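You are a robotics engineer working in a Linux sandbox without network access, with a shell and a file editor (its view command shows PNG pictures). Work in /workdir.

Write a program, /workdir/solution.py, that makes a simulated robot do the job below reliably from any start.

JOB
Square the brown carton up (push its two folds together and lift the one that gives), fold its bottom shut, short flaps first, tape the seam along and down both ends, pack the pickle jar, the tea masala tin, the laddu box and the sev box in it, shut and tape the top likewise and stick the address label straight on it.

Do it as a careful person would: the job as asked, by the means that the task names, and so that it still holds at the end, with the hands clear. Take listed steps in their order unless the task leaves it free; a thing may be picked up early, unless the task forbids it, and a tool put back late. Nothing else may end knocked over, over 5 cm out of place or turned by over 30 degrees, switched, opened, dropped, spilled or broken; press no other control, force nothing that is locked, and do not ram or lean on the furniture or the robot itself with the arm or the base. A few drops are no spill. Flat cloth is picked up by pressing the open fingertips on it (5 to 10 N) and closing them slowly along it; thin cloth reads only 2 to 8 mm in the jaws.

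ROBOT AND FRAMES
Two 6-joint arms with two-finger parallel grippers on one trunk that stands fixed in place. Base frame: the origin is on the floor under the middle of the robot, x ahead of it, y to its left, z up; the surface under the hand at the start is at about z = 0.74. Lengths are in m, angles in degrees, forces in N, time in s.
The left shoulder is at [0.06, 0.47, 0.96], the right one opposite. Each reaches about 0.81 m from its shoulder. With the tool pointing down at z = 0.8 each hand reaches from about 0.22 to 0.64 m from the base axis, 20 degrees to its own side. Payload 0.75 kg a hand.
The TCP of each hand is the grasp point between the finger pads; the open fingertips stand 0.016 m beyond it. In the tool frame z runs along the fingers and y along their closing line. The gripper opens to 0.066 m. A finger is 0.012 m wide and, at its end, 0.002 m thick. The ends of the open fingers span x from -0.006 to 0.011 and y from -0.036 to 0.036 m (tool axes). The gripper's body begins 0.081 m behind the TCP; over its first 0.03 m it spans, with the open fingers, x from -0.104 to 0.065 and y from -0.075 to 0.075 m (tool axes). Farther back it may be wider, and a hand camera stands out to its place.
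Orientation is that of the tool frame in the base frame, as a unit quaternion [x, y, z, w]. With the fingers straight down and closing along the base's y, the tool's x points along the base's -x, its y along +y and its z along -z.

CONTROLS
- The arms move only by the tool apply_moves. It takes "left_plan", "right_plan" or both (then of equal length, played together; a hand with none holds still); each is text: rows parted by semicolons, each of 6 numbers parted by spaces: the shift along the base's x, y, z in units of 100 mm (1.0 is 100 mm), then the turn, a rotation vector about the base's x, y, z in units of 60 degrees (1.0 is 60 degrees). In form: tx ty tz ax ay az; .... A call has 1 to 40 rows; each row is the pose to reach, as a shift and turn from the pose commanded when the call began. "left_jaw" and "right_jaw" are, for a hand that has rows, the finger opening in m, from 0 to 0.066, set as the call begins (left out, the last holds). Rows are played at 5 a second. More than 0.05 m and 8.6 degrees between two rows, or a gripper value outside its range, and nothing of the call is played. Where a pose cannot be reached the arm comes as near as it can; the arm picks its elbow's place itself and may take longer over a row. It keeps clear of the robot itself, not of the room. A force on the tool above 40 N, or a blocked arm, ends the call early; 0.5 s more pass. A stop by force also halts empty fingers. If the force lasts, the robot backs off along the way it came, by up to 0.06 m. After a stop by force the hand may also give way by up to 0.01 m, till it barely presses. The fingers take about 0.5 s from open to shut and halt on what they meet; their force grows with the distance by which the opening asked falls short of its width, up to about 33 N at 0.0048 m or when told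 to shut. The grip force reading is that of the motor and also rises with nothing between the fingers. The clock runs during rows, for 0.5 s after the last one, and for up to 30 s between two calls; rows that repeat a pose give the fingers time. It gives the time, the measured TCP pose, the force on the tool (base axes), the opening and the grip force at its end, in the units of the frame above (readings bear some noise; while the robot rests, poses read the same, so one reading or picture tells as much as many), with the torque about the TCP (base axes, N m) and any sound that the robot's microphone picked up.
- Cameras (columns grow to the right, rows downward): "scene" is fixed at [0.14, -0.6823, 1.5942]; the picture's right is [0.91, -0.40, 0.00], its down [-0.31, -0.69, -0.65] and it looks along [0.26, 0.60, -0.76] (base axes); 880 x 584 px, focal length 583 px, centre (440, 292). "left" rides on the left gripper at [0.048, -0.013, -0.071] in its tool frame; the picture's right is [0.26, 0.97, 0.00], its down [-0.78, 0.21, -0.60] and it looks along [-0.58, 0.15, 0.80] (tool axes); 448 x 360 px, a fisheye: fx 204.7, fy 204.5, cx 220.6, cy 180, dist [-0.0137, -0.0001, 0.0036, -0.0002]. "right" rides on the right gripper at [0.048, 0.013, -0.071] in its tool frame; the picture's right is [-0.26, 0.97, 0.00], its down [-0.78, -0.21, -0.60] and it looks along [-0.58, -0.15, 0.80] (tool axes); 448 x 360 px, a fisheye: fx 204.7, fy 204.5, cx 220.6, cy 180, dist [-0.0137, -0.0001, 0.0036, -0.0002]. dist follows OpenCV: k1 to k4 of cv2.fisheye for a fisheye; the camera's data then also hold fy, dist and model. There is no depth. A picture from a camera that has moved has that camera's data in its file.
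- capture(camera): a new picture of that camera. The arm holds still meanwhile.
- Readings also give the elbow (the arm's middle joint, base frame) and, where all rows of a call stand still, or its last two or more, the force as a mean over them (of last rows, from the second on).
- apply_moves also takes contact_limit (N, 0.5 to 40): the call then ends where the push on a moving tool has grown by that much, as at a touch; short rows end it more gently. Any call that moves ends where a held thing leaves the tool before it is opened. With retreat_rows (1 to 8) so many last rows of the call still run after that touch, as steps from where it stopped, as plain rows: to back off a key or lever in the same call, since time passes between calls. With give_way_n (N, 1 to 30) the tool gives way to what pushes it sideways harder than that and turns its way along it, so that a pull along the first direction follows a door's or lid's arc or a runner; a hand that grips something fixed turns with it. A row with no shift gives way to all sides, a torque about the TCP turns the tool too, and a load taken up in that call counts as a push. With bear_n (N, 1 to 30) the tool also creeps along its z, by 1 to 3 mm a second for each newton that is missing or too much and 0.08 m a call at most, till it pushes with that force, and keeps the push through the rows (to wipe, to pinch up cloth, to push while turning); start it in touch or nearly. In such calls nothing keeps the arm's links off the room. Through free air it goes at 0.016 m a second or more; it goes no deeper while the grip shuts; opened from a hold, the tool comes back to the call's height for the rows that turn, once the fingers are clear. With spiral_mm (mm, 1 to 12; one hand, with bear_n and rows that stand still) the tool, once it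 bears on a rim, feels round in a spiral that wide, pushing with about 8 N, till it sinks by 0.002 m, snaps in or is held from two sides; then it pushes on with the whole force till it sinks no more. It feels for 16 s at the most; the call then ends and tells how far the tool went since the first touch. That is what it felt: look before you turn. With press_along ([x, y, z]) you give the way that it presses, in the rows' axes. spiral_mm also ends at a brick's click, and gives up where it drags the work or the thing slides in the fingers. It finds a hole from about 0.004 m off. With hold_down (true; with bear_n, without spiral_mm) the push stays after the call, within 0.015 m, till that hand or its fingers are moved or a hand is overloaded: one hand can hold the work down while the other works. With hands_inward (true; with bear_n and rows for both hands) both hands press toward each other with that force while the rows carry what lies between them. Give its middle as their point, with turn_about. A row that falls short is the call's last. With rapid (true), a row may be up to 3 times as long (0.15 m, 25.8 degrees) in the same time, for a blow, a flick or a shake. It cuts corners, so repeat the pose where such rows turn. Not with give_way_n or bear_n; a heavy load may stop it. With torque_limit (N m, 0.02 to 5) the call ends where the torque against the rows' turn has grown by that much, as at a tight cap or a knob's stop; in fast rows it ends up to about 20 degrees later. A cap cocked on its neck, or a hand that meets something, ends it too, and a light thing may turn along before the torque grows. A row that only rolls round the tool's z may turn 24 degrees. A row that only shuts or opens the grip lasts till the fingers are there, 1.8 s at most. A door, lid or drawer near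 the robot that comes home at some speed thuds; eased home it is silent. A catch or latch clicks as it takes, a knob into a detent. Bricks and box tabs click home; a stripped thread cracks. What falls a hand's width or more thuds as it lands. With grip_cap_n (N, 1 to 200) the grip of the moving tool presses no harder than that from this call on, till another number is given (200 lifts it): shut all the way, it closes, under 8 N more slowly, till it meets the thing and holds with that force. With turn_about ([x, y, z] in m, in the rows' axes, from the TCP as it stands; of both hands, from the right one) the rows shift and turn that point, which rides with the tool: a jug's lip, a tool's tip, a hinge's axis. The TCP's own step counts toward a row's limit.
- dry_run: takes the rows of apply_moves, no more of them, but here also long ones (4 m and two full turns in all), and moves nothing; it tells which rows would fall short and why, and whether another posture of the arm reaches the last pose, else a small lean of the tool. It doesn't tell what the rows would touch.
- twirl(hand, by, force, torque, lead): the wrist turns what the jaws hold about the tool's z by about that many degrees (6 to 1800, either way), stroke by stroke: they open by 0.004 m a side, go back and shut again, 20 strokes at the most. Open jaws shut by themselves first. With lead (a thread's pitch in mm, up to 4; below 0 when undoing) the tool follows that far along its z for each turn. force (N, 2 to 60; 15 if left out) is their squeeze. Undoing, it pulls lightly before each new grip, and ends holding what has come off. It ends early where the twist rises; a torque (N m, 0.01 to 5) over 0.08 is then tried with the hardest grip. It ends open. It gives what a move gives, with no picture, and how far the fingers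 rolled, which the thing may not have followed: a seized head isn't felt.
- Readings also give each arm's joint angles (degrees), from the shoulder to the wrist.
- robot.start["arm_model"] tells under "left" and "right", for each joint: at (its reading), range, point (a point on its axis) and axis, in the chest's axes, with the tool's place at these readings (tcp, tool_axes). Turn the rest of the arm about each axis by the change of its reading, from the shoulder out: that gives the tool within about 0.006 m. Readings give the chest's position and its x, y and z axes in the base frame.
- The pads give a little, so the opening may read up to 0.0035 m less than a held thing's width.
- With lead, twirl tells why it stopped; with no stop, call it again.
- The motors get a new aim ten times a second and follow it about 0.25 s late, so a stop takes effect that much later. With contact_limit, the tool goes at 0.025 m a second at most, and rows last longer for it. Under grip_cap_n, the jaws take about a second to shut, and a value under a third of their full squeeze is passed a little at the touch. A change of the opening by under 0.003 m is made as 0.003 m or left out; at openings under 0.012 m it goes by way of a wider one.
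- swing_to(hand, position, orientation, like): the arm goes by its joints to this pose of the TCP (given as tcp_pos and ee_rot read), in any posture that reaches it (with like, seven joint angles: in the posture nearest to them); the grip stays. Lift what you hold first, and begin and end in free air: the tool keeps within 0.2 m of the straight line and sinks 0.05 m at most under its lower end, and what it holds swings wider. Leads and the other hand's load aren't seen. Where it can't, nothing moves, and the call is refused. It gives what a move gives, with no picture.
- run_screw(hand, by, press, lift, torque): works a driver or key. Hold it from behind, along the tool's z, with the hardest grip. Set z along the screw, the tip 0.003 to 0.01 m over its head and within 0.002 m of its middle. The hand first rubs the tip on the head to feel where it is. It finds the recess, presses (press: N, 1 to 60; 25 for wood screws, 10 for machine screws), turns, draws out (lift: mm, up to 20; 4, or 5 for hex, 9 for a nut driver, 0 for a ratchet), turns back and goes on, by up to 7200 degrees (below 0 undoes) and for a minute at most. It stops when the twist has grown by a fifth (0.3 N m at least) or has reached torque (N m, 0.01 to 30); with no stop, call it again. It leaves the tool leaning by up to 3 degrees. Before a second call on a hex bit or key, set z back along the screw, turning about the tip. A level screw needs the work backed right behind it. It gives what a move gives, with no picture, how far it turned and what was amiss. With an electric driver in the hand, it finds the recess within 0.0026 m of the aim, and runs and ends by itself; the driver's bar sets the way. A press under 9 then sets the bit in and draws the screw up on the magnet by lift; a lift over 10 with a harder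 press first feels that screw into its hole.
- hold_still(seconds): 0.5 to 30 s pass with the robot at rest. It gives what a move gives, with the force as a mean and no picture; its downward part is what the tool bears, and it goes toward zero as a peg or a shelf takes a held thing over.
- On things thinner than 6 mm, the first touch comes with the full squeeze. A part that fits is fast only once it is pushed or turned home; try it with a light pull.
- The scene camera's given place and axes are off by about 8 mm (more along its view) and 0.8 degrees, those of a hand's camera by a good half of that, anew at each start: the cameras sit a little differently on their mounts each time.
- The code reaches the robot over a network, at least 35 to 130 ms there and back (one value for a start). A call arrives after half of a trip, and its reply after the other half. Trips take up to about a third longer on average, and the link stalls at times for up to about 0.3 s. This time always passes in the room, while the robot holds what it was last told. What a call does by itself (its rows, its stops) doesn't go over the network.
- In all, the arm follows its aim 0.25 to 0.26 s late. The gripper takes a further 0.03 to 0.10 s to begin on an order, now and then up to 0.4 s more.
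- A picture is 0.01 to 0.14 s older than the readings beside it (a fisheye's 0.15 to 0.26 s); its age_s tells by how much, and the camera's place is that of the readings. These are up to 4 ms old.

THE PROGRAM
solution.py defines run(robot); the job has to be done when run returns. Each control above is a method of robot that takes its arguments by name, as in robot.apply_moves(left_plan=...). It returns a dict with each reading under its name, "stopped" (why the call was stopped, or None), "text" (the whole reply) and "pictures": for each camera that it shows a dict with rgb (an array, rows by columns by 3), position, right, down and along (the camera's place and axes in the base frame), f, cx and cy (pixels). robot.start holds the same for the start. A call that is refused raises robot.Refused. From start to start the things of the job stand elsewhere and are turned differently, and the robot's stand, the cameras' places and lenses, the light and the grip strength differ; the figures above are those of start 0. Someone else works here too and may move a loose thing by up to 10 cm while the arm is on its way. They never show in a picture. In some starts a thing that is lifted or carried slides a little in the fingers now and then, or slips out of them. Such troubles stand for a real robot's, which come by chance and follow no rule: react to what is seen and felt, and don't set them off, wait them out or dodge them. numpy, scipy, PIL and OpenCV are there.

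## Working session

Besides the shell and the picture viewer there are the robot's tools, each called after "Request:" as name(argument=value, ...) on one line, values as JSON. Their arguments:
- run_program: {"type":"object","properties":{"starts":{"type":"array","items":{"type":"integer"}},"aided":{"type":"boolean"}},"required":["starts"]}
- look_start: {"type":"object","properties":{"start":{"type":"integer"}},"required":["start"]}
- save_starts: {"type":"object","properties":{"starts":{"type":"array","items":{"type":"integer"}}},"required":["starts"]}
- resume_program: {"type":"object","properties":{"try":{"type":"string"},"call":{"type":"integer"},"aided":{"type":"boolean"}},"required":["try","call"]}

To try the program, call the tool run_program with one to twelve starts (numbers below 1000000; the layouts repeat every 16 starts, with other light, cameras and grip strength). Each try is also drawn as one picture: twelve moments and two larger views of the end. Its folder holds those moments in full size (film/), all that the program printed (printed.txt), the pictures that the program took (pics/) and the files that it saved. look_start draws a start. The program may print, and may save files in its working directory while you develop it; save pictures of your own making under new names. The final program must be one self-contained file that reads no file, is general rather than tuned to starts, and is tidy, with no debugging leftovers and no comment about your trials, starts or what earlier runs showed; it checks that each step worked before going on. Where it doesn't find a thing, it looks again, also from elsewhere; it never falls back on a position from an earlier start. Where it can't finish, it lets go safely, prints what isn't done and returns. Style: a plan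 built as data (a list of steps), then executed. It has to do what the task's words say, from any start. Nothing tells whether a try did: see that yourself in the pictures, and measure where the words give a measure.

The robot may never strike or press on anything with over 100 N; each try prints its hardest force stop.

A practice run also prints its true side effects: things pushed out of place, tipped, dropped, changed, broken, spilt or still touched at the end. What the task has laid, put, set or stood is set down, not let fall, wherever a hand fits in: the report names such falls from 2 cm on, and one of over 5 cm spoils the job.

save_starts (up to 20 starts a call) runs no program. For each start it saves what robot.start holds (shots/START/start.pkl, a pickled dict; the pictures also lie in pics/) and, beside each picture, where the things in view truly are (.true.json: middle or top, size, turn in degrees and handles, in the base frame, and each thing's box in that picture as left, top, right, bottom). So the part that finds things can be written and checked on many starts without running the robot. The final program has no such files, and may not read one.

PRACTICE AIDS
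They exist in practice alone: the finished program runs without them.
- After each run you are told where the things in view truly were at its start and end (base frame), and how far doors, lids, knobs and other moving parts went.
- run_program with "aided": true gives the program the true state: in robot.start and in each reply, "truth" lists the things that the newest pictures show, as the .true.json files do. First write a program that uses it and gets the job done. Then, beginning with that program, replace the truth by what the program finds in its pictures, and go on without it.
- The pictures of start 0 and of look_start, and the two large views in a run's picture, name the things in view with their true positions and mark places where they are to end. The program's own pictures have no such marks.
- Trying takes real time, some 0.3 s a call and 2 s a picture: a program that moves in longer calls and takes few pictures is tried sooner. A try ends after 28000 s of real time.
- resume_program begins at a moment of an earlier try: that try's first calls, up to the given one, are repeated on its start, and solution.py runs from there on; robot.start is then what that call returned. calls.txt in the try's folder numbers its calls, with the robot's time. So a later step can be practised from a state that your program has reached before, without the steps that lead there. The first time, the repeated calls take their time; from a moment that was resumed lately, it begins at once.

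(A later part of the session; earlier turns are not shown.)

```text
truly, at the end (base frame, m): brown carton middle [0.489, 0.019, 0.79], turned -13.0 degrees; address label middle [0.476, -0.075, 0.84], turned -102.0 degrees; label feeder middle [0.4, -0.404, 0.777], turned -93.0 degrees; yellow tray middle [0.462, 0.357, 0.746], turned 154.0 degrees; red tape gun middle [0.521, -0.221, 0.769], turned 2.0 degrees; brown carton back wall middle [0.457, -0.121, 0.79], turned to 90.2 degrees (shut 90.0, open 0.0); brown carton back top flap middle [0.465, -0.087, 0.838], turned to 90.2 degrees (shut 90.0, open 0.0); folded yellow t-shirt middle [0.534, -0.709, 0.77], turned -89.0 degrees; folded yellow t-shirt middle [0.537, -0.705, 0.75], turned -91.0 degrees; brown carton left top flap middle [0.403, -0.035, 0.834], turned to 89.9 degrees (shut 90.0, open 0.0)
truly, parts that move: brown carton back bottom flap turns from 90 (shut) to 0 (open) degrees: 0 at the start, 0 to 90.3 on the way, 90 at the end; brown carton right bottom flap turns from 90 (shut) to 0 (open) degrees: -0 at the start, -1.9 to 126 on the way, 89.7 at the end; brown carton back wall turns from 90 (shut) to 0 (open) degrees: 178 at the start, 45.9 to 178 on the way, 90.2 at the end; brown carton right wall turns from 90 (shut) to 0 (open) degrees: 2 at the start, 2 to 134.1 on the way, 89.8 at the end; brown carton front bottom flap turns from 90 (shut) to 0 (open) degrees: 0 at the start, 0 to 90.3 on the way, 90 at the end; brown carton back top flap turns from 90 (shut) to 0 (open) degrees: 0 at the start, -77.9 to 90.3 on the way, 90.2 at the end; brown carton right top flap turns from 90 (shut) to 0 (open) degrees: -0 at the start, -91.3 to 124.6 on the way, 89.9 at the end; brown carton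 left bottom flap turns from 90 (shut) to 0 (open) degrees: 0 at the start, -3.2 to 124.4 on the way, 89.7 at the end

start 210: the program ran to its end; ended at 1141 s after 473 calls; force stops 0; side effects: none; picture: runs/094_start210/film.png
truly, at the start (base frame, m): brown carton middle [0.393, 0.153, 0.742], turned -62.0 degrees; pickle jar middle [0.377, 0.38, 0.78], turned 110.0 degrees; brown carton inside top [0.356, 0.133, 0.813], turned -62.0 degrees; tea masala tin middle [0.356, 0.474, 0.779], turned 96.0 degrees; laddu box middle [0.477, 0.402, 0.764], turned 105.0 degrees; sev box middle [0.457, 0.496, 0.766], turned 105.0 degrees; address label middle [0.44, -0.348, 0.815], turned -90.0 degrees; brown carton back bottom flap middle [0.385, -0.01, 0.751], turned to 0.0 degrees (shut 90.0, open 0.0); brown carton front bottom flap middle [0.319, 0.113, 0.742], turned to 0.0 degrees (shut 90.0, open 0.0); brown carton left bottom flap middle [0.306, 0.146, 0.748], turned to 0.0 degrees (shut 90.0, open 0.0); brown carton right bottom flap middle [0.405, -0.039, 0.744], turned to -0.0 degrees (shut 90.0, open 0.0); brown carton back wall middle [0.459, 0.029, 0.751], turned to 178.0 degrees (shut 90.0, open 0.0); brown carton left wall middle [0.377, 0.184, 0.748], turned to 2.0 degrees (shut 90.0, open 0.0); brown carton right wall middle [0.476, -0.002, 0.744], turned to 2.0 degrees (shut 90.0, open 0.0); brown carton back top flap middle [0.533, 0.069, 0.751], turned to 0.0 degrees (shut 90.0, open 0.0); brown carton front top flap middle [0.467, 0.192, 0.742], turned to 0.0 degrees (shut 90.0, open 0.0)
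truly, at the end (base frame, m): brown carton middle [0.409, -0.073, 0.79], turned -36.0 degrees; pickle jar middle [0.34, -0.063, 0.783], turned -119.0 degrees; brown carton inside top [0.367, -0.131, 0.748], turned -36.0 degrees; tea masala tin middle [0.298, -0.119, 0.782], turned -138.0 degrees; laddu box middle [0.421, -0.168, 0.767], turned -36.0 degrees; sev box middle [0.376, -0.128, 0.766], turned -36.0 degrees; address label middle [0.44, -0.348, 0.815], turned -90.0 degrees; brown carton back top flap middle [0.319, -0.193, 0.873], turned to -11.0 degrees (shut 90.0, open 0.0); label feeder middle [0.466, -0.348, 0.777], turned -90.0 degrees; yellow tray middle [0.42, 0.439, 0.746], turned 102.0 degrees; brown carton right top flap middle [0.46, -0.197, 0.869], turned to -13.6 degrees (shut 90.0, open 0.0); brown carton back wall middle [0.323, -0.188, 0.79], turned to 88.7 degrees (shut 90.0, open 0.0); brown carton right wall middle [0.453, -0.193, 0.79], turned to 91.3 degrees (shut 90.0, open 0.0); folded yellow t-shirt middle [0.483, -0.659, 0.77], turned -89.0 degrees; folded yellow t-shirt middle [0.487, -0.655, 0.75], turned -91.0 degrees; brown carton right bottom flap middle [0.424, -0.171, 0.745], turned to 89.7 degrees (shut 90.0, open 0.0)
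truly, parts that move: brown carton back bottom flap turns from 90 (shut) to 0 (open) degrees: 0 at the start, -1.9 to 90.3 on the way, 90 at the end; brown carton front bottom flap turns from 90 (shut) to 0 (open) degrees: 0 at the start, -1.4 to 90.3 on the way, 90 at the end; brown carton left bottom flap turns from 90 (shut) to 0 (open) degrees: 0 at the start, -1.9 to 131.4 on the way, 89.7 at the end; brown carton right bottom flap turns from 90 (shut) to 0 (open) degrees: -0 at the start, -4 to 118.8 on the way, 89.7 at the end; brown carton back wall turns from 90 (shut) to 0 (open) degrees: 178 at the start, 45 to 178 on the way, 88.7 at the end; brown carton left wall turns from 90 (shut) to 0 (open) degrees: 2 at the start, 2 to 135 on the way, 91.3 at the end; brown carton right wall turns from 90 (shut) to 0 (open) degrees: 2 at the start, 2 to 135 on the way, 91.3 at the end; brown carton back top flap turns from 90 (shut) to 0 (open) degrees: 0 at the start, -77.8 to 3.4 on the way, -11 at the end
Stopped, as the hands have no room to carry the carton. Not done: bring the carton to the tape gun for its top; fold the top's short flaps; fold the top's long flaps; tape the top; put the tape gun back; stick the label on; press the label down; take the hands away

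start 215: the program ran to its end; ended at 987 s after 425 calls; force stops 0; side effects: none; picture: runs/094_start215/film.png
truly, at the start (base frame, m): brown carton middle [0.426, 0.04, 0.742], turned -96.0 degrees; pickle jar middle [0.452, 0.307, 0.78], turned 174.0 degrees; brown carton inside top [0.384, 0.044, 0.813], turned -96.0 degrees; tea masala tin middle [0.359, 0.331, 0.779], turned 160.0 degrees; laddu box middle [0.477, 0.407, 0.764], turned 169.0 degrees; sev box middle [0.384, 0.431, 0.766], turned 169.0 degrees; address label middle [0.412, -0.458, 0.815], turned -86.0 degrees; brown carton back bottom flap middle [0.329, -0.091, 0.751], turned to 0.0 degrees (shut 90.0, open 0.0); brown carton front bottom flap middle [0.342, 0.048, 0.742], turned to 0.0 degrees (shut 90.0, open 0.0); brown carton back wall middle [0.412, -0.099, 0.751], turned to 178.0 degrees (shut 90.0, open 0.0); brown carton left bottom flap middle [0.349, 0.083, 0.748], turned to 0.0 degrees (shut 90.0, open 0.0); brown carton left wall middle [0.429, 0.075, 0.748], turned to 2.0 degrees (shut 90.0, open 0.0); brown carton back top flap middle [0.496, -0.107, 0.751], turned to 0.0 degrees (shut 90.0, open 0.0); brown carton front top flap middle [0.509, 0.032, 0.742], turned to 0.0 degrees (shut 90.0, open 0.0); brown carton left top flap middle [0.509, 0.068, 0.748], turned to 0.0 degrees (shut 90.0, open 0.0); yellow tray middle [0.419, 0.372, 0.746], turned 166.0 degrees
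truly, at the end (base frame, m): brown carton middle [0.406, -0.072, 0.79], turned -36.0 degrees; address label middle [0.379, -0.118, 0.841], turned 54.0 degrees; label feeder middle [0.435, -0.457, 0.777], turned -88.0 degrees; yellow tray middle [0.419, 0.372, 0.746], turned 166.0 degrees; red tape gun middle [0.433, -0.293, 0.769], turned -2.0 degrees; brown carton back top flap middle [0.343, -0.16, 0.838], turned to 89.9 degrees (shut 90.0, open 0.0); brown carton right top flap middle [0.422, -0.172, 0.834], turned to 89.9 degrees (shut 90.0, open 0.0); brown carton back wall middle [0.322, -0.189, 0.79], turned to 90.2 degrees (shut 90.0, open 0.0); brown carton right wall middle [0.451, -0.193, 0.79], turned to 89.8 degrees (shut 90.0, open 0.0); brown carton front top flap middle [0.385, -0.101, 0.838], turned to 90.3 degrees (shut 90.0, open 0.0); brown carton left top flap middle [0.306, -0.089, 0.834], turned to 89.9 degrees (shut 90.0, open 0.0); brown carton left wall middle [0.277, -0.068, 0.79], turned to 89.8 degrees (shut 90.0, open 0.0); folded yellow t-shirt middle [0.484, -0.759, 0.77], turned -89.0 degrees; folded yellow t-shirt middle [0.487, -0.755, 0.75], turned -91.0 degrees
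truly, parts that move: brown carton back bottom flap turns from 90 (shut) to 0 (open) degrees: 0 at the start, -1.5 to 90.3 on the way, 90 at the end; brown carton front bottom flap turns from 90 (shut) to 0 (open) degrees: 0 at the start, -1.5 to 90.3 on the way, 90 at the end; brown carton back wall turns from 90 (shut) to 0 (open) degrees: 178 at the start, 47.6 to 178 on the way, 90.2 at the end; brown carton left bottom flap turns from 90 (shut) to 0 (open) degrees: 0 at the start, -1.5 to 131.4 on the way, 89.7 at the end; brown carton left wall turns from 90 (shut) to 0 (open) degrees: 2 at the start, 2 to 132.4 on the way, 89.8 at the end; brown carton back top flap turns from 90 (shut) to 0 (open) degrees: 0 at the start, -77.9 to 90.3 on the way, 89.9 at the end; brown carton front top flap turns from 90 (shut) to 0 (open) degrees: 0 at the start, -77.9 to 90.3 on the way, 90.3 at the end; brown carton left top flap turns from 90 (shut) to 0 (open) degrees: 0 at the start, -84.2 to 101 on the way, 89.9 at the end

start 216: the program ran to its end; ended at 1217 s after 508 calls; force stops 0; side effects: none; picture: runs/094_start216/film.png
truly, at the start (base frame, m): brown carton middle [0.425, 0.09, 0.742], turned -90.0 degrees; pickle jar middle [0.429, 0.327, 0.78], turned 140.0 degrees; brown carton inside top [0.382, 0.09, 0.813], turned -90.0 degrees; tea masala tin middle [0.365, 0.398, 0.779], turned 126.0 degrees; laddu box middle [0.506, 0.395, 0.764], turned 135.0 degrees; sev box middle [0.442, 0.467, 0.766], turned 135.0 degrees; address label middle [0.393, -0.395, 0.815], turned -90.0 degrees; brown carton back bottom flap middle [0.341, -0.05, 0.751], turned to 0.0 degrees (shut 90.0, open 0.0); brown carton back wall middle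 [0.425, -0.05, 0.751], turned to 178.0 degrees (shut 90.0, open 0.0); brown carton front bottom flap middle [0.341, 0.09, 0.742], turned to 0.0 degrees (shut 90.0, open 0.0); yellow tray middle [0.438, 0.399, 0.746], turned 132.0 degrees; brown carton back top flap middle [0.508, -0.05, 0.751], turned to 0.0 degrees (shut 90.0, open 0.0); brown carton left bottom flap middle [0.345, 0.125, 0.748], turned to 0.0 degrees (shut 90.0, open 0.0); brown carton left wall middle [0.425, 0.125, 0.748], turned to 2.0 degrees (shut 90.0, open 0.0); brown carton front top flap middle [0.508, 0.09, 0.742], turned to 0.0 degrees (shut 90.0, open 0.0); brown carton left top flap middle [0.504, 0.125, 0.748], turned to 0.0 degrees (shut 90.0, open 0.0)
truly, at the end (base frame, m): brown carton middle [0.43, 0.008, 0.79], turned -18.0 degrees; address label middle [0.408, -0.078, 0.84], turned 73.0 degrees; label feeder middle [0.419, -0.395, 0.777], turned -90.0 degrees; yellow tray middle [0.438, 0.399, 0.746], turned 132.0 degrees; red tape gun middle [0.46, -0.249, 0.769], turned -10.0 degrees; brown carton back wall middle [0.388, -0.129, 0.79], turned to 91.0 degrees (shut 90.0, open 0.0); brown carton back top flap middle [0.399, -0.095, 0.838], turned to 90.1 degrees (shut 90.0, open 0.0); folded yellow t-shirt middle [0.483, -0.709, 0.77], turned -89.0 degrees; brown carton right top flap middle [0.477, -0.083, 0.834], turned to 89.9 degrees (shut 90.0, open 0.0); folded yellow t-shirt middle [0.487, -0.705, 0.75], turned -91.0 degrees; brown carton left top flap middle [0.342, -0.038, 0.834], turned to 89.9 degrees (shut 90.0, open 0.0)
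truly, parts that move: brown carton back bottom flap turns from 90 (shut) to 0 (open) degrees: 0 at the start, -1.4 to 90.3 on the way, 90 at the end; brown carton back wall turns from 90 (shut) to 0 (open) degrees: 178 at the start, 46.8 to 178 on the way, 91 at the end; brown carton front bottom flap turns from 90 (shut) to 0 (open) degrees: 0 at the start, -1.6 to 90.3 on the way, 90 at the end; brown carton back top flap turns from 90 (shut) to 0 (open) degrees: 0 at the start, -78.4 to 90.3 on the way, 90.1 at the end; brown carton left bottom flap turns from 90 (shut) to 0 (open) degrees: 0 at the start, -2.6 to 131.4 on the way, 89.7 at the end; brown carton left wall turns from 90 (shut) to 0 (open) degrees: 2 at the start, 2 to 133.2 on the way, 89 at the end; brown carton front top flap turns from 90 (shut) to 0 (open) degrees: 0 at the start, -79.8 to 90.3 on the way, 90.2 at the end; brown carton left top flap turns from 90 (shut) to 0 (open) degrees: 0 at the start, -88.2 to 101 on the way, 89.9 at the end

start 201: the program ran to its end; ended at 764 s after 318 calls; force stops 3, the hardest at 50 N; side effects: none; picture: runs/094_start201/film.png
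truly, at the start (base frame, m): brown carton middle [0.376, 0.048, 0.742], turned -65.0 degrees; pickle jar middle [0.431, 0.287, 0.78], turned 123.0 degrees; brown carton inside top [0.338, 0.03, 0.813], turned -65.0 degrees; tea masala tin middle [0.391, 0.375, 0.779], turned 109.0 degrees; laddu box middle [0.525, 0.331, 0.764], turned 118.0 degrees; sev box middle [0.484, 0.418, 0.766], turned 118.0 degrees; address label middle [0.332, -0.454, 0.815], turned -100.0 degrees; brown carton left bottom flap middle [0.289, 0.046, 0.748], turned to 0.0 degrees (shut 90.0, open 0.0); brown carton front bottom flap middle [0.3, 0.012, 0.742], turned to 0.0 degrees (shut 90.0, open 0.0); brown carton left wall middle [0.361, 0.08, 0.748], turned to 2.0 degrees (shut 90.0, open 0.0); brown carton back bottom flap middle [0.361, -0.114, 0.751], turned to 0.0 degrees (shut 90.0, open 0.0); yellow tray middle [0.461, 0.354, 0.746], turned 115.0 degrees; brown carton back wall middle [0.436, -0.078, 0.751], turned to 178.0 degrees (shut 90.0, open 0.0); brown carton left top flap middle [0.433, 0.114, 0.748], turned to 0.0 degrees (shut 90.0, open 0.0); brown carton front top flap middle [0.452, 0.084, 0.742], turned to 0.0 degrees (shut 90.0, open 0.0); brown carton back top flap middle [0.512, -0.042, 0.751], turned to 0.0 degrees (shut 90.0, open 0.0)
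truly, at the end (base frame, m): brown carton middle [0.459, -0.216, 0.859], turned 1.0 degrees; brown carton inside top [0.457, -0.144, 0.901], turned 1.0 degrees; tea masala tin middle [0.391, 0.375, 0.779], turned 109.0 degrees; laddu box middle [0.525, 0.331, 0.764], turned 118.0 degrees; sev box middle [0.484, 0.418, 0.766], turned 118.0 degrees; address label middle [0.332, -0.454, 0.815], turned -100.0 degrees; label feeder middle [0.357, -0.458, 0.777], turned -100.0 degrees; brown carton front bottom flap middle [0.459, -0.216, 0.943], turned to -1.1 degrees (shut 90.0, open 0.0); brown carton left bottom flap middle [0.357, -0.146, 0.939], turned to 5.2 degrees (shut 90.0, open 0.0); red tape gun middle [0.426, -0.309, 0.769], turned 1.0 degrees; yellow tray middle [0.461, 0.354, 0.746], turned 115.0 degrees; brown carton left wall middle [0.354, -0.146, 0.859], turned to 87.6 degrees (shut 90.0, open 0.0); brown carton front top flap middle [0.459, -0.215, 0.775], turned to 1.3 degrees (shut 90.0, open 0.0); brown carton right bottom flap middle [0.539, -0.141, 0.925], turned to 51.8 degrees (shut 90.0, open 0.0); brown carton left top flap middle [0.354, -0.146, 0.779], turned to 0.0 degrees (shut 90.0, open 0.0); brown carton back bottom flap middle [0.462, -0.064, 0.942], turned to -13.3 degrees (shut 90.0, open 0.0)
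truly, parts that move: brown carton left bottom flap turns from 90 (shut) to 0 (open) degrees: 0 at the start, -1.2 to 7.8 on the way, 5.2 at the end; brown carton front bottom flap turns from 90 (shut) to 0 (open) degrees: 0 at the start, -1.5 to 2.1 on the way, -1.1 at the end; brown carton left wall turns from 90 (shut) to 0 (open) degrees: 2 at the start, 2 to 133 on the way, 87.6 at the end; brown carton back bottom flap turns from 90 (shut) to 0 (open) degrees: 0 at the start, -31.3 to 0.1 on the way, -13.3 at the end; brown carton back wall turns from 90 (shut) to 0 (open) degrees: 178 at the start, 47 to 178 on the way, 92.4 at the end; brown carton left top flap turns from 90 (shut) to 0 (open) degrees: 0 at the start, 0 to 0 on the way, 0 at the end; brown carton front top flap turns from 90 (shut) to 0 (open) degrees: 0 at the start, -1.3 to 3.9 on the way, 1.3 at the end; brown carton back top flap turns from 90 (shut) to 0 (open) degrees: 0 at the start, -0.1 to 3.1 on the way, 1.1 at the end
Stopped, as the hands have no room. Not done: fold the bottom's long flaps; tape the bottom; tip the carton over; stand it on its bottom; spread the short flaps; spread the long flaps; pack the pickle jar; pack the tea masala tin; pack the laddu box; pack the sev box; see that all is packed; raise the long flaps; raise the short flaps; clear the place for taping the top; bring the carton to the tape gun for its top; fold the top's short flaps; fold the top's long flaps; tape the top; put the tape gun back; stick the label on; press the label down; take the hands away

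start 203: the program ran to its end; ended at 1273 s after 544 calls; force stops 0; side effects: none; picture: runs/094_start203/film.png
truly, at the start (base frame, m): brown carton middle [0.462, -0.07, 0.742], turned -82.0 degrees; pickle jar middle [0.337, 0.314, 0.78], turned 38.0 degrees; brown carton inside top [0.42, -0.076, 0.813], turned -82.0 degrees; tea masala tin middle [0.421, 0.362, 0.779], turned 24.0 degrees; laddu box middle [0.388, 0.225, 0.764], turned 33.0 degrees; sev box middle [0.472, 0.272, 0.766], turned 33.0 degrees; address label middle [0.421, -0.551, 0.815], turned -90.0 degrees; brown carton front bottom flap middle [0.379, -0.082, 0.742], turned to 0.0 degrees (shut 90.0, open 0.0); brown carton left bottom flap middle [0.378, -0.046, 0.748], turned to 0.0 degrees (shut 90.0, open 0.0); brown carton back bottom flap middle [0.399, -0.22, 0.751], turned to 0.0 degrees (shut 90.0, open 0.0); brown carton left wall middle [0.457, -0.035, 0.748], turned to 2.0 degrees (shut 90.0, open 0.0); brown carton back wall middle [0.482, -0.208, 0.751], turned to 178.0 degrees (shut 90.0, open 0.0); brown carton left top flap middle [0.536, -0.024, 0.748], turned to 0.0 degrees (shut 90.0, open 0.0); brown carton front top flap middle [0.545, -0.058, 0.742], turned to 0.0 degrees (shut 90.0, open 0.0); brown carton back top flap middle [0.565, -0.196, 0.751], turned to 0.0 degrees (shut 90.0, open 0.0); yellow tray middle [0.406, 0.29, 0.746], turned 30.0 degrees
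truly, at the end (base frame, m): brown carton middle [0.412, -0.063, 0.79], turned -34.0 degrees; address label middle [0.382, -0.105, 0.841], turned 56.0 degrees; label feeder middle [0.446, -0.551, 0.777], turned -90.0 degrees; red tape gun middle [0.494, -0.395, 0.769], turned -7.0 degrees; brown carton back top flap middle [0.352, -0.154, 0.838], turned to 89.6 degrees (shut 90.0, open 0.0); yellow tray middle [0.406, 0.29, 0.746], turned 30.0 degrees; brown carton right top flap middle [0.431, -0.163, 0.834], turned to 89.9 degrees (shut 90.0, open 0.0); brown carton back wall middle [0.333, -0.183, 0.79], turned to 90.4 degrees (shut 90.0, open 0.0); brown carton right wall middle [0.461, -0.182, 0.79], turned to 89.6 degrees (shut 90.0, open 0.0); brown carton front top flap middle [0.392, -0.093, 0.838], turned to 90.3 degrees (shut 90.0, open 0.0); brown carton left top flap middle [0.313, -0.084, 0.834], turned to 89.9 degrees (shut 90.0, open 0.0); brown carton left wall middle [0.283, -0.064, 0.79], turned to 89.6 degrees (shut 90.0, open 0.0)
truly, parts that move: brown carton front bottom flap turns from 90 (shut) to 0 (open) degrees: 0 at the start, -0.7 to 90.3 on the way, 90 at the end; brown carton left bottom flap turns from 90 (shut) to 0 (open) degrees: 0 at the start, -0.8 to 132.3 on the way, 89.7 at the end; brown carton back bottom flap turns from 90 (shut) to 0 (open) degrees: 0 at the start, -0.5 to 90.3 on the way, 90 at the end; brown carton left wall turns from 90 (shut) to 0 (open) degrees: 2 at the start, 2 to 135 on the way, 89.6 at the end; brown carton back wall turns from 90 (shut) to 0 (open) degrees: 178 at the start, 45 to 178 on the way, 90.4 at the end; brown carton left top flap turns from 90 (shut) to 0 (open) degrees: 0 at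 the start, -82.4 to 101.6 on the way, 89.9 at the end; brown carton front top flap turns from 90 (shut) to 0 (open) degrees: 0 at the start, -75.3 to 90.3 on the way, 90.3 at the end; brown carton back top flap turns from 90 (shut) to 0 (open) degrees: 0 at the start, -73.9 to 90.2 on the way, 89.6 at the end
```

```bash
cd /workdir; cp -r src old/src_094; dev/fails 94; ls runs | grep ^094; wc -l src/*
```

```text
# 094_start200 674 == END [486] sim 1146 real 2560
3 !! [90] attempt 0 the carton has been moved) [(stand_up, 1747 carry, 1724 mind_carton, 1328)]
# 094_start201 374    mv 318 ('r', [-3, 1, 1, 0, 0, 0], [5, 0, 1])
2   [70] heard thud
6   [118] stopped: stopped in row 15 (right hand): the force on the tool passed its limit at 50 N (the readings are from after the stop); the commanded pose is now the me
6 !! [118] attempt 0 a move was stopped in row 15 (right hand): the force on the tool passed its limit at 50 N (the readings are from after the stop)) [(fold_short_flaps,
6   [144] stopped: stopped in row 14 (right hand): the force on the tool passed its limit at 44 N (the readings are from after the stop); the commanded pose is now the me
6 !! [144] attempt 1 a move was stopped in row 14 (right hand): the force on the tool passed its limit at 44 N (the readings are from after the stop)) [(fold_short_flaps,
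6 !! [165] attempt 2 a flap catches on something) [(fold_short_flaps, 1920 push_flaps, 1914)]
7 !! [198] attempt 0 "the short flaps dont stay folded") [(fold_long_flaps, 1993 cover_short_flaps, 1959 fold_short_flaps, 1922)]
7 !! [222] attempt 1 "the short flaps dont stay folded") [(fold_long_flaps, 1993 cover_short_flaps, 1959 fold_short_flaps, 1922)]
7   [257] stopped: stopped in row 14 (right hand): the force on the tool passed its limit at 46 N (the readings are from after the stop); the commanded pose is now the me
7 !! [257] attempt 2 a move was stopped in row 14 (right hand): the force on the tool passed its limit at 46 N (the readings are from after the stop)) [(fold_long_flaps, 
7   [295] stopped: stopped in row 13 (left hand): the arm was blocked; the commanded pose is now the measured one
7 !! [295] attempt 3 a move was stopped in row 13 (left hand): the arm was blocked) [(fold_long_flaps, 1993 cover_short_flaps, 1981 _spied, 2863 move, 435 _play, 650)]
7 !! [313] attempt 4 the hands have no room) [(fold_long_flaps, 1993 cover_short_flaps, 1969 choose_pair, 514)]
# 094_start202 608 == END [427] sim 1011 real 2033
# 094_start203 769 == END [544] sim 1273 real 2665
24 !! [405] attempt 0 the tape has gaps) [(tape_seam, 2294)]
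24 !! [456] attempt 1 the tape has gaps) [(tape_seam, 2294)]
# 094_start204 755 == END [548] sim 1286 real 2691
22 !! [362] attempt 0 "the short flaps dont stay folded") [(fold_short_flaps, 1922)]
24 !! [442] attempt 0 the tape has gaps) [(tape_seam, 2294)]
# 094_start206 676 == END [491] sim 1180 real 2527
24   [386] stopped: stopped in row 8 (right hand): the held thing left the tool; the commanded pose is now the measured one
24 !! [386] attempt 0 Slipped(a move was stopped in row 8 (right hand): the held thing left the tool) [(tape_seam, 2253 take_gun, 2193 _spied, 2863 move, 435 _play, 650)]
# 094_start209 741 == END [532] sim 1220 real 2602
8 !! [195] attempt 0 the tape has gaps) [(tape_seam, 2294)]
14 !! [315] attempt 0 "the tea masala tin isnt where it was") [(pack, 2386 confirm, 1307)]
# 094_start210 660    mv 473 ('r', [2, -1, -2, 0, 0, 0], [-3, 0, -2])
8 !! [213] attempt 0 the tape has gaps) [(tape_seam, 2294)]
15 !! [358] attempt 0 "the laddu box isnt where it was") [(pack, 2386 confirm, 1307)]
21 !! [436] attempt 0 "the carton isnt where it was to be set") [(bring_to_tape, 2142 carry, 1737)]
21 !! [444] attempt 1 the hands have no room to carry the carton) [(bring_to_tape, 2142 carry, 1719)]
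21 !! [452] attempt 2 the hands have no room) [(bring_to_tape, 2141 raise_flaps, 1932 push_flaps, 1904 choose_pair, 514)]
21 !! [460] attempt 3 the hands have no room to carry the carton) [(bring_to_tape, 2142 carry, 1719)]
21 !! [468] attempt 4 the hands have no room to carry the carton) [(bring_to_tape, 2142 carry, 1719)]
# 094_start211 678 == END [478] sim 1114 real 2301
13 !! [219] attempt 0 "the pickle jar isnt where it was") [(pack, 2386 confirm, 1307)]
24 !! [398] attempt 0 the tape has gaps) [(tape_seam, 2294)]
# 094_start214 649 == END [465] sim 1094 real 2266
# 094_start215 600 == END [425] sim 987 real 2080
# 094_start216 700 == END [508] sim 1217 real 2541
4   [107] stopped: stopped in row 7 (right hand): the held thing left the tool; the commanded pose is now the measured one
4 !! [107] attempt 0 Slipped(a move was stopped in row 7 (right hand): the held thing left the tool) [(clear_station, 2125 take_gun, 2193 _spied, 2863 move, 435 _play, 65
8   [183] stopped: stopped in row 8 (right hand): the held thing left the tool; the commanded pose is now the measured one
8 !! [183] attempt 0 Slipped(a move was stopped in row 8 (right hand): the held thing left the tool) [(tape_seam, 2253 take_gun, 2193 _spied, 2863 move, 435 _play, 650)]
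094_start200
094_start201
094_start202
094_start203
094_start204
094_start206
094_start209
094_start210
094_start211
094_start214
094_start215
094_start216
   247 src/a_base.py
   111 src/b_arm.py
   303 src/c_rig.py
   157 src/d_sight.py
   134 src/e_flat.py
   136 src/f_carton.py
    86 src/g_things.py
   213 src/h_job.py
   280 src/i_square.py
   189 src/j_carry.py
   148 src/k_flaps.py
   318 src/l_tape.py
   244 src/m_pack.py
    89 src/z_plan.py
  2655 total
```

```bash
cd /workdir; cat src/j_carry.py src/k_flaps.py
```

```text
# ---------------------------------------------------------------- carrying and turning the carton

# How far the carton may be shoved, and how far it turns on the way.
SHOVES = ([(distance, 0) for distance in (0.02, 0.035, 0.05, 0.065, 0.08, 0.11)]
          + [(distance, side * 200 * distance) for distance in (0.05, 0.08, 0.11, 0.14, 0.17) for side in (-1, 1)])


def pinch(carton, wall, slant, flip, along, depth=0.016, away=0.0):
    """The tool's pose with its pads on a flap, the hand slanting along the hinge. An away of 1 draws it off the flap."""
    return carton.flap(wall) @ tool(vec(along, 0, FLAP - depth), turn(Y, slant) @ -Z, Y * flip).ahead(-away * (0.024 + 1.3 * depth))


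def lifted(start, end, lift):
    return [start.toward(end, share).but(lift=lift * min(1, 8 * share, 8 * (1 - share))) for share in np.linspace(0, 1, 17)]


def free_spot(job, carton, xs, ys):
    """The carton at that one of the places where it has room, the first of each being the handiest."""
    return max((carton.but(x=x, y=y) for x, y in product(xs, ys)),
               key=lambda c: min(job.carton_room(c), 0.02) - 0.2 * np.hypot(c.x - xs[0], c.y - ys[0]))


def lying_spot(job, carton):
    return free_spot(job, carton.but(yaw=-90.0), (0.435, 0.45), (0.0, 0.02, -0.02, 0.04, -0.04))


def gape(job):
    """How wide the jaws come at a flap: wider on every other attempt, in case it stands otherwise than it seems to."""
    return 0.032 + 0.022 * (job.attempt % 2)


def carrying(job, end):
    """The room that the hands have to carry the carton by its short flaps, their grips and the carton's way."""
    start = job.carton
    way = [start.toward(start.but(left=0.0, right=0.0), share) for share in (0, 0.33, 0.67)]
    way += lifted(start.but(left=0.0, right=0.0), end.but(corner=90.0, left=0.0, right=0.0), 0.015)

    def legs(hand, *option):
        poses = [pinch(carton, hand, *option) for carton in way[:1] + way[3::2]]
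        return [Leg([pinch(start, hand, *option, 1), poses[0]], gape(job), [hand + " flap"]), Leg(poses, 0.0, ignore=PANELS)]
    options = product(range(-60, 61, 10), (1, -1), (-0.03, -0.015, 0, 0.015, 0.03), (0.016, 0.007)[:1 + bool(start.roll)])
    return *job.best_pair(options, legs, lambda slant, flip, along, depth: 0.1 * abs(along) + 0.3 * (0.016 - depth)), way


def carry(job, end):
    """Takes the carton by its two short flaps and sets it down elsewhere."""
    start = job.carton
    room, grips, way = carrying(job, end)
    if room < CRAMPED:
        raise Failure("the hands have no room to carry the carton")

    def hands(carton, away=0.0):
        return {hand: pinch(carton, hand, *grips[hand], away) for hand in HANDS}
    job.travel(**hands(start, 1), jaws=dict.fromkeys(HANDS, gape(job)), rest=2)
    job.mind_carton()
    job.move(**hands(start, 0.8), speed=0.06, rest=1)
    job.move(**hands(start), speed=0.05, rest=1)
    job.move(jaws=dict.fromkeys(HANDS, 0.0), rest=4, free=False)
    if min(map(job.width, HANDS)) < 0.0012:
        raise Failure("a short flap was missed")
    job.guesses.append(way[-1])
    job.move(**{hand: [hands(carton)[hand] for carton in way] for hand in HANDS}, speed=0.08, spin=25, rest=1, free=False)
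    job.note_carton(way[-1])
    job.move(jaws=dict.fromkeys(HANDS, 0.03), rest=3)
    job.back_off(*HANDS)
    job.post, carton = way[-1], job.look(way[-1], start)
    if carton.roll != end.roll or carton.pose.gap(way[-1].pose)[0] > 0.025 or abs(carton.yaw - end.yaw) > 10:
        raise Failure("the carton isn't where it was to be set")


def stand_up(job):
    """Stands the carton, working end up, clear of the goods and yet with all of it in the left arm's reach."""
    y = np.clip(min(job.places[name].p[1] for name in GOODS) - 0.225, -0.03, 0.01)
    x = min(0.375, 0.39 + 1.7 * y)
    end = free_spot(job, job.carton.but(roll=0.0, yaw=-90.0), (x, x - 0.015, x + 0.015), (y, y - 0.02, y + 0.02))
    if job.carton.roll and carrying(job, end)[0] < 0.003:
        carry(job, lying_spot(job, job.carton))
    carry(job, end)


def hug(carton, hand, splay, slant, flip, gap):
    """The tool's pose with open jaws astride a near upright edge, the edge of one pad on the end wall."""
    near = -X * SIDE[hand]
    c, s = cos_sin(splay)
    along = -(Y * s + near * c) * cos_sin(slant)[0] - Z * cos_sin(slant)[1]
    pose = tool(near * 0.041 + Y * (BOARD / 2 + gap) + Z * 0.008, along, (near * s - Y * c) * flip)
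    return carton.panel(hand) @ pose @ Pose((0.006 * np.sign(pose.R[1, 0]), 0.033 * flip, -0.016))


def hugging(job):
    """The room that the hands have to take the carton between them and lay it down, their grips and the carton's way."""
    start = job.carton
    way = lifted(start, lying_spot(job, start.but(roll=-90.0)), 0.008)

    def legs(hand, *option):
        return [Leg([hug(start, hand, *option, 0.008).ahead(-0.04), hug(start, hand, *option, 0)], 0.066, PANELS),
                Leg([hug(carton, hand, *option, -0.016) for carton in way[::2]], 0.066, ignore=PANELS)]
    return *job.best_pair(product((45, 50, 55), range(20, 51, 5), (1, -1)), legs,
                          lambda splay, slant, flip: 1e-4 * (abs(splay - 55) + abs(slant - 35))), way


def shoved(carton, wall, distance, yaw):
    """The carton's way as it is pushed away from one of its walls, along an arc."""
    way = [carton]
    for _ in range(4):
        x, y, _ = way[-1].pose.p - distance / 4 * way[-1].but(yaw=way[-1].yaw + yaw / 8).panel(wall).R[:, 1]
        way.append(carton.but(x=x, y=y, yaw=way[-1].yaw + yaw / 4))
    return way


def shoving(job, wall, way):
    """The room, the hand and its legs for pushing the standing carton along a way with open jaws.

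    They push on that wall, or, if the carton stands open on its bottom, on the inside of the opposite one."""
    start = way[0]
    out = start.panel(wall).R[:, 1]
    spots = [start.panel(wall) @ vec(0, 0.007, min(0.02, TABLE + 0.083 - start.pose.p[2]))]
    if start.under and max(start[4:8]) < 20:
        spots.append(start.panel(WALLS[WALLS.index(wall) ^ 1]) @ vec(0, -0.007, 0.032))

    def legs(hand, spot, *form):
        first = tips_at(spot, attitude(*form))
        return [Leg([first.shifted(0.02 * out)], 0.066),
                Leg([carton.pose @ start.pose.inv() @ first for carton in way], 0.066, ignore=PANELS + GOODS * bool(start.under))]
    options = [(spot, *form) for spot in spots for form in attitudes(out, (25, 35, 45), (-25, 0, 25), (0, 180))]
    best = [(*job.ranked(hand, options, legs, lambda spot, azimuth, lean, sway, roll: 2e-4 * abs(sway))[0], hand) for hand in HANDS]
    room, option, hand = max(best, key=lambda choice: choice[0])
    return room, hand, legs(hand, *option)


def shove(job, way, hand, legs):
    job.park(other(hand))
    job.travel(**{hand: legs[0].poses[0]}, jaws={hand: 0.066}, rest=1)
    job.move(**{hand: legs[1].poses}, speed=0.05, spin=15, rest=1)
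    job.note_carton(way[-1])
    job.back_off(hand)
    job.look(way[-1], way[2])


def make_room(job, room):
    """Shoves the carton about, if need be, till the room that is asked for is there. Short straight pushes from the near side are best."""
    def worth(wall, way):
        with job.supposing(way[-1]):
            cost = np.dot(way[0].pose.gap(way[-1].pose), (0.03, 3e-5)) + 0.004 * (wall != "near")
            return min(room(), job.carton_room(way[-1]), 0.01) - cost
    for _ in range(4):
        present = room()
        if present > 0.004:
            return
        ways = [(wall, shoved(job.carton, wall, *size)) for wall in WALLS for size in SHOVES]
        ranking = sorted(((worth(wall, way), wall, way) for wall, way in ways), reverse=True)
        plans = ((way, *shoving(job, wall, way)) for value, wall, way in ranking if value > present)
        plan = next(((way, hand, legs) for way, slack, hand, legs in plans if slack > CRAMPED / 2), None)
        if plan is None:
            return
        LOG('  shove', plan[1], fmt(job.carton), fmt(plan[0][-1]), round(present, 4), round(ranking[0][0], 4))
        shove(job, *plan)


def keep_post(job, room=lambda: AMPLE):
    """Shoves the carton back toward where it was last set down, if it has slid off or the room asked for is lacking."""
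    make_room(job, lambda: min(room(), 0.015 - np.dot(job.carton.pose.gap(job.post.pose), (1, 0.0015)) / 3))


def tip_over(job):
    """Takes the carton between both hands and lays it down, its taped end away from the robot."""
    if job.carton.roll:
        return
    make_room(job, lambda: hugging(job)[0])
    room, grips, way = hugging(job)
    if room < CRAMPED:
        raise Failure("the hands have no room to tip the carton over")
    start, end = way[0], way[-1]
    job.guesses += [end.flipped(), end.but(roll=0.0)]

    def hands(carton, gap, back=0.0):
        return {hand: hug(carton, hand, *grips[hand], gap).ahead(-back) for hand in HANDS}
    job.travel(**hands(start, 0.008, 0.04), jaws=dict.fromkeys(HANDS, 0.066), rest=2)
    job.mind_carton()
    job.move(**hands(start, 0.008), speed=0.05, rest=1)
    job.move(**hands(start, -0.016), speed=0.03, rest=2, free=False)
    job.move(**{hand: [hands(carton, -0.016)[hand] for carton in way] for hand in HANDS}, speed=0.07, spin=25, rest=1, free=False)
    job.move(**hands(end, 0.008), speed=0.05)
    job.note_carton(end.flipped())
    job.back_off(*HANDS)
    if job.look(end.flipped(), start.toward(end.but(roll=0.0), 0.3)).roll == 0:
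        raise Failure("the carton did not tip over")


# ---------------------------------------------------------------- folding the flaps

# Where a fingertip goes: the flap's angle, the distance from its hinge and the height over the middle of its board.
RAISE = ((0, 0.055, 0.006), (8, 0.055, 0.006))
FOLD_SHORT = RAISE + ((35, 0.055, 0.006), (60, 0.048, 0.006), (90, 0.035, 0.006), (110, 0.034, 0.004), (126, 0.034, 0.001))
FOLD_OVER_GOODS = FOLD_SHORT[:5] + ((95, 0.034, 0.004), (100, 0.034, 0.001))
FOLD_LONG = RAISE + ((40, 0.055, 0.006), (65, 0.05, 0.006), (90, 0.04, 0.004), (90, 0.04, 0.001))
SPREAD = ((0, 0.052, -0.006), (-30, 0.05, -0.006), (-60, 0.048, -0.006), (-90, 0.045, -0.006))
# A flap that gives more readily than the opposite one is pushed near its hinge, or the carton would slide away under it.
SPREAD_FURTHER = tuple((angle, radius - 0.022, height) for angle, radius, height in SPREAD)
# The angle to which a flap springs back after each of these.
REST = {RAISE: -9.0, FOLD_SHORT: 73.0, FOLD_OVER_GOODS: 57.0, SPREAD: -45.0}


def stroke(carton, wall, stops, along, *form):
    """A hand's way through stops, from just behind the flap as it stands."""
    angle = getattr(carton, wall)
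    if stops == SPREAD:
        stops = ((max(angle, 0) + 14, 0.088, -0.006), (max(angle, 0) + 12, 0.06, -0.006)) + (SPREAD_FURTHER if angle < -15 else stops)
    else:
        c, s = cos_sin(min(angle, REST[SPREAD] if stops == RAISE else 0))
        stops = ((0, FLAP * c + 0.02, 0.024 - FLAP * s), (0, 0.05 * c, 0.024 - FLAP * s)) + stops
    R = attitude(*form)
    return [tips_at(carton.flap(wall, angle) @ vec(along, height, radius), R).ahead(0.004) for angle, radius, height in stops]


def flaps_seen(job, angles, *others):
    """The carton after its flaps were bent to rest at these angles. Flaps that were bent thrice over are taken to lie so."""
    job.look(job.carton.but(**angles), *others)
    if job.attempt > 1:
        job.note_carton(job.carton.but(**angles))
    return job.carton


def push_flaps(job, walls, stops, leans, seconds, back, right_jaws=0.0):
    """Both hands push opposite flaps through their stops, hold them there and go back through some of the stops.

    Open jaws keep both fingertips on their flap, so that the carton can't turn away."""
    keep_post(job)
    carton = job.carton
    walls, stops, jaws = (dict(zip(HANDS, pair)) for pair in (walls, stops, (0.0, right_jaws)))

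    def legs(hand, *form):
        way = stroke(carton, walls[hand], stops[hand], 0.0, *form)
        return [Leg(way[:1], jaws[hand]), Leg(way, jaws[hand], PANELS, [wall + " flap" for wall in walls.values()])]
    forms = job.choose_pair({hand: attitudes(carton.panel(walls[hand]).R[:, 1], leans, *([0], (0, 180)) if jaws[hand] else ())
                             for hand in HANDS}, legs, lambda azimuth, lean, *_: 1e-4 * (max(leans) - lean))
    ways = {hand: legs(hand, *forms[hand])[1].poses for hand in HANDS}
    job.travel(**{hand: ways[hand][0] for hand in HANDS}, jaws=jaws, rest=2)
    job.mind_carton()
    job.move(**{hand: ways[hand][1:] for hand in HANDS}, speed=0.06, free=False)
    caught = max(job.pose(hand).p[2] - job.goal(hand).p[2] for hand in HANDS) > 0.028
    job.wait(0.5 if caught else seconds)
    job.move(**{hand: [way[i] for i in back] + [way[back[-1]].ahead(-0.05)] for hand, way in ways.items()}, speed=0.1)
    if caught:
        raise Failure("a flap catches on something")
    return flaps_seen(job, {walls[hand]: REST[stops[hand]] for hand in HANDS}, carton)


def fold_short_flaps(job):
    left = FOLD_OVER_GOODS if job.carton.under else FOLD_SHORT
    carton = push_flaps(job, ("left", "right"), (left, FOLD_SHORT), (-5, 5, 15, 25), 6, (6, 5))
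    if min(carton.left, carton.right) < 48:
        raise Failure("the short flaps don't stay folded")


def spread_flaps(job, *walls):
    carton = push_flaps(job, walls, (SPREAD, SPREAD), (-10, 0, 10, 20, 30), 2, (4, 3), 0.066)
    if max(getattr(carton, wall) for wall in walls) > -30:
        raise Failure("the flaps don't stay spread")


def raise_flaps(job, *walls):
    carton = push_flaps(job, walls, (RAISE, RAISE), (-15, -5, 5, 15, 25), 2, (2,))
    if min(getattr(carton, wall) for wall in walls) < -28:
        raise Failure("the flaps don't stay up")


def wedge(carton, tilt, sway, flip, across):
    """The way of the open right hand that holds both short flaps down, one by a tip and one by a flank."""
    R = turn(X, sway) @ turn(Y, tilt)
    return [carton.top @ tool(vec(x, across, z) + R @ vec(0.034, 0, 0.016), R @ -Z, R @ X * flip)
            for x, z in ((-0.062, 0.085), (-0.062, 0.04), (-0.049, -0.007))]


def push_long_flap(job, hand, wall, alongs):
    """Pushes a long flap shut and keeps the finger on it. Returns the way back."""
    def legs(hand, *option):
        return [Leg(stroke(job.carton, wall, FOLD_LONG, *option), 0.0, PANELS, [wall + " flap"])]
    options = [(along, *form) for along in alongs for form in attitudes(job.carton.panel(wall).R[:, 1], (5, 15, 25, 35))]
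    way = legs(hand, *job.choose(hand, options, legs, lambda along, *form: 0.15 * abs(along - alongs[0])))[0].poses
    job.travel(**{hand: way[0]}, jaws={hand: 0.0}, rest=1)
    job.move(**{hand: way[1:]}, speed=0.06, rest=1, free=False)
    job.note_carton(job.carton.but(**{wall: 90.0}))
    return way[6:2:-1] + [way[3].ahead(-0.03)]


def cover_short_flaps(job):
    """With the short flaps held down, brings the far flap over them. Returns the way of the left hand, which still holds it."""
    if min(job.carton.left, job.carton.right) < 48:
        fold_short_flaps(job)
    carton = job.carton
    arc = [carton.toward(carton.but(far=46.0), share) for share in np.linspace(0, 1, 5)]

    def legs(hand, *option):
        if hand == "right":
            return [Leg(wedge(carton, *option), 0.066, ignore=("left flap", "right flap"))]
        return [Leg([pinch(step, "far", *option, away=away)], width, ignore=FLAPS[1:])
                for step, away, width in ((arc[0], 1, 0.03), (arc[0], 0, 0.03), (arc[-1], 0, 0.004))]
    job.solids["far flap"] = [step.solids()[PANELS.index("far flap")] for step in arc]
    options = job.choose_pair({"left": product((-75, -68), (1, -1), [-0.088], [0.022]),
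                               "right": product((24, 28), range(-30, 31, 5), (1, -1), (-0.03, -0.02, -0.01, 0))}, legs)
    job.note_carton(carton)
    grips = [pinch(step, "far", *options["left"]) for step in arc]
    holding = wedge(carton, *options["right"])
    job.travel(left=grips[0].ahead(-0.045), right=holding[0], jaws={"left": 0.03, "right": 0.066}, rest=2)
    job.mind_carton()
    job.move(left=grips[0], speed=0.05, rest=1)
    job.move(jaws={"left": 0.0}, rest=4, free=False)
    if job.width("left") < 0.0012:
        raise Failure("the far flap was missed")
    job.move(right=holding[1:], speed=0.06, rest=1, free=False)
    job.move(left=grips[1:], spin=20, rest=1, free=False)
    job.move(right=holding[1::-1], speed=0.08)
    job.note_carton(arc[-1].but(left=88.0, right=88.0))
    return grips


def fold_long_flaps(job):
    """Brings both long flaps over the short ones and creases them shut."""
    keep_post(job)
    upright = max(job.carton.near, job.carton.far) < 30
    if upright and job.attempt == 2:
        raise_flaps(job, "far", "near")
    grips = cover_short_flaps(job) if upright else None
    right = push_long_flap(job, "right", "near", (0.035, 0.02, 0.0, -0.02))
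    if grips:
        job.move(left=grips[2], jaws={"left": 0.03}, rest=1)
        job.move(left=grips[2].ahead(-0.085))
        job.note_carton(job.carton.but(far=25.0))
    left = push_long_flap(job, "left", "far", (-0.03, -0.015, -0.045, -0.06))
    job.wait(6)
    job.move(left=left, right=right, speed=0.08)
    carton = flaps_seen(job, dict(near=52.0, far=50.0, left=87.0, right=87.0))
    if min(carton.near, carton.far) < 35:
        raise Failure("the long flaps don't stay folded")
```

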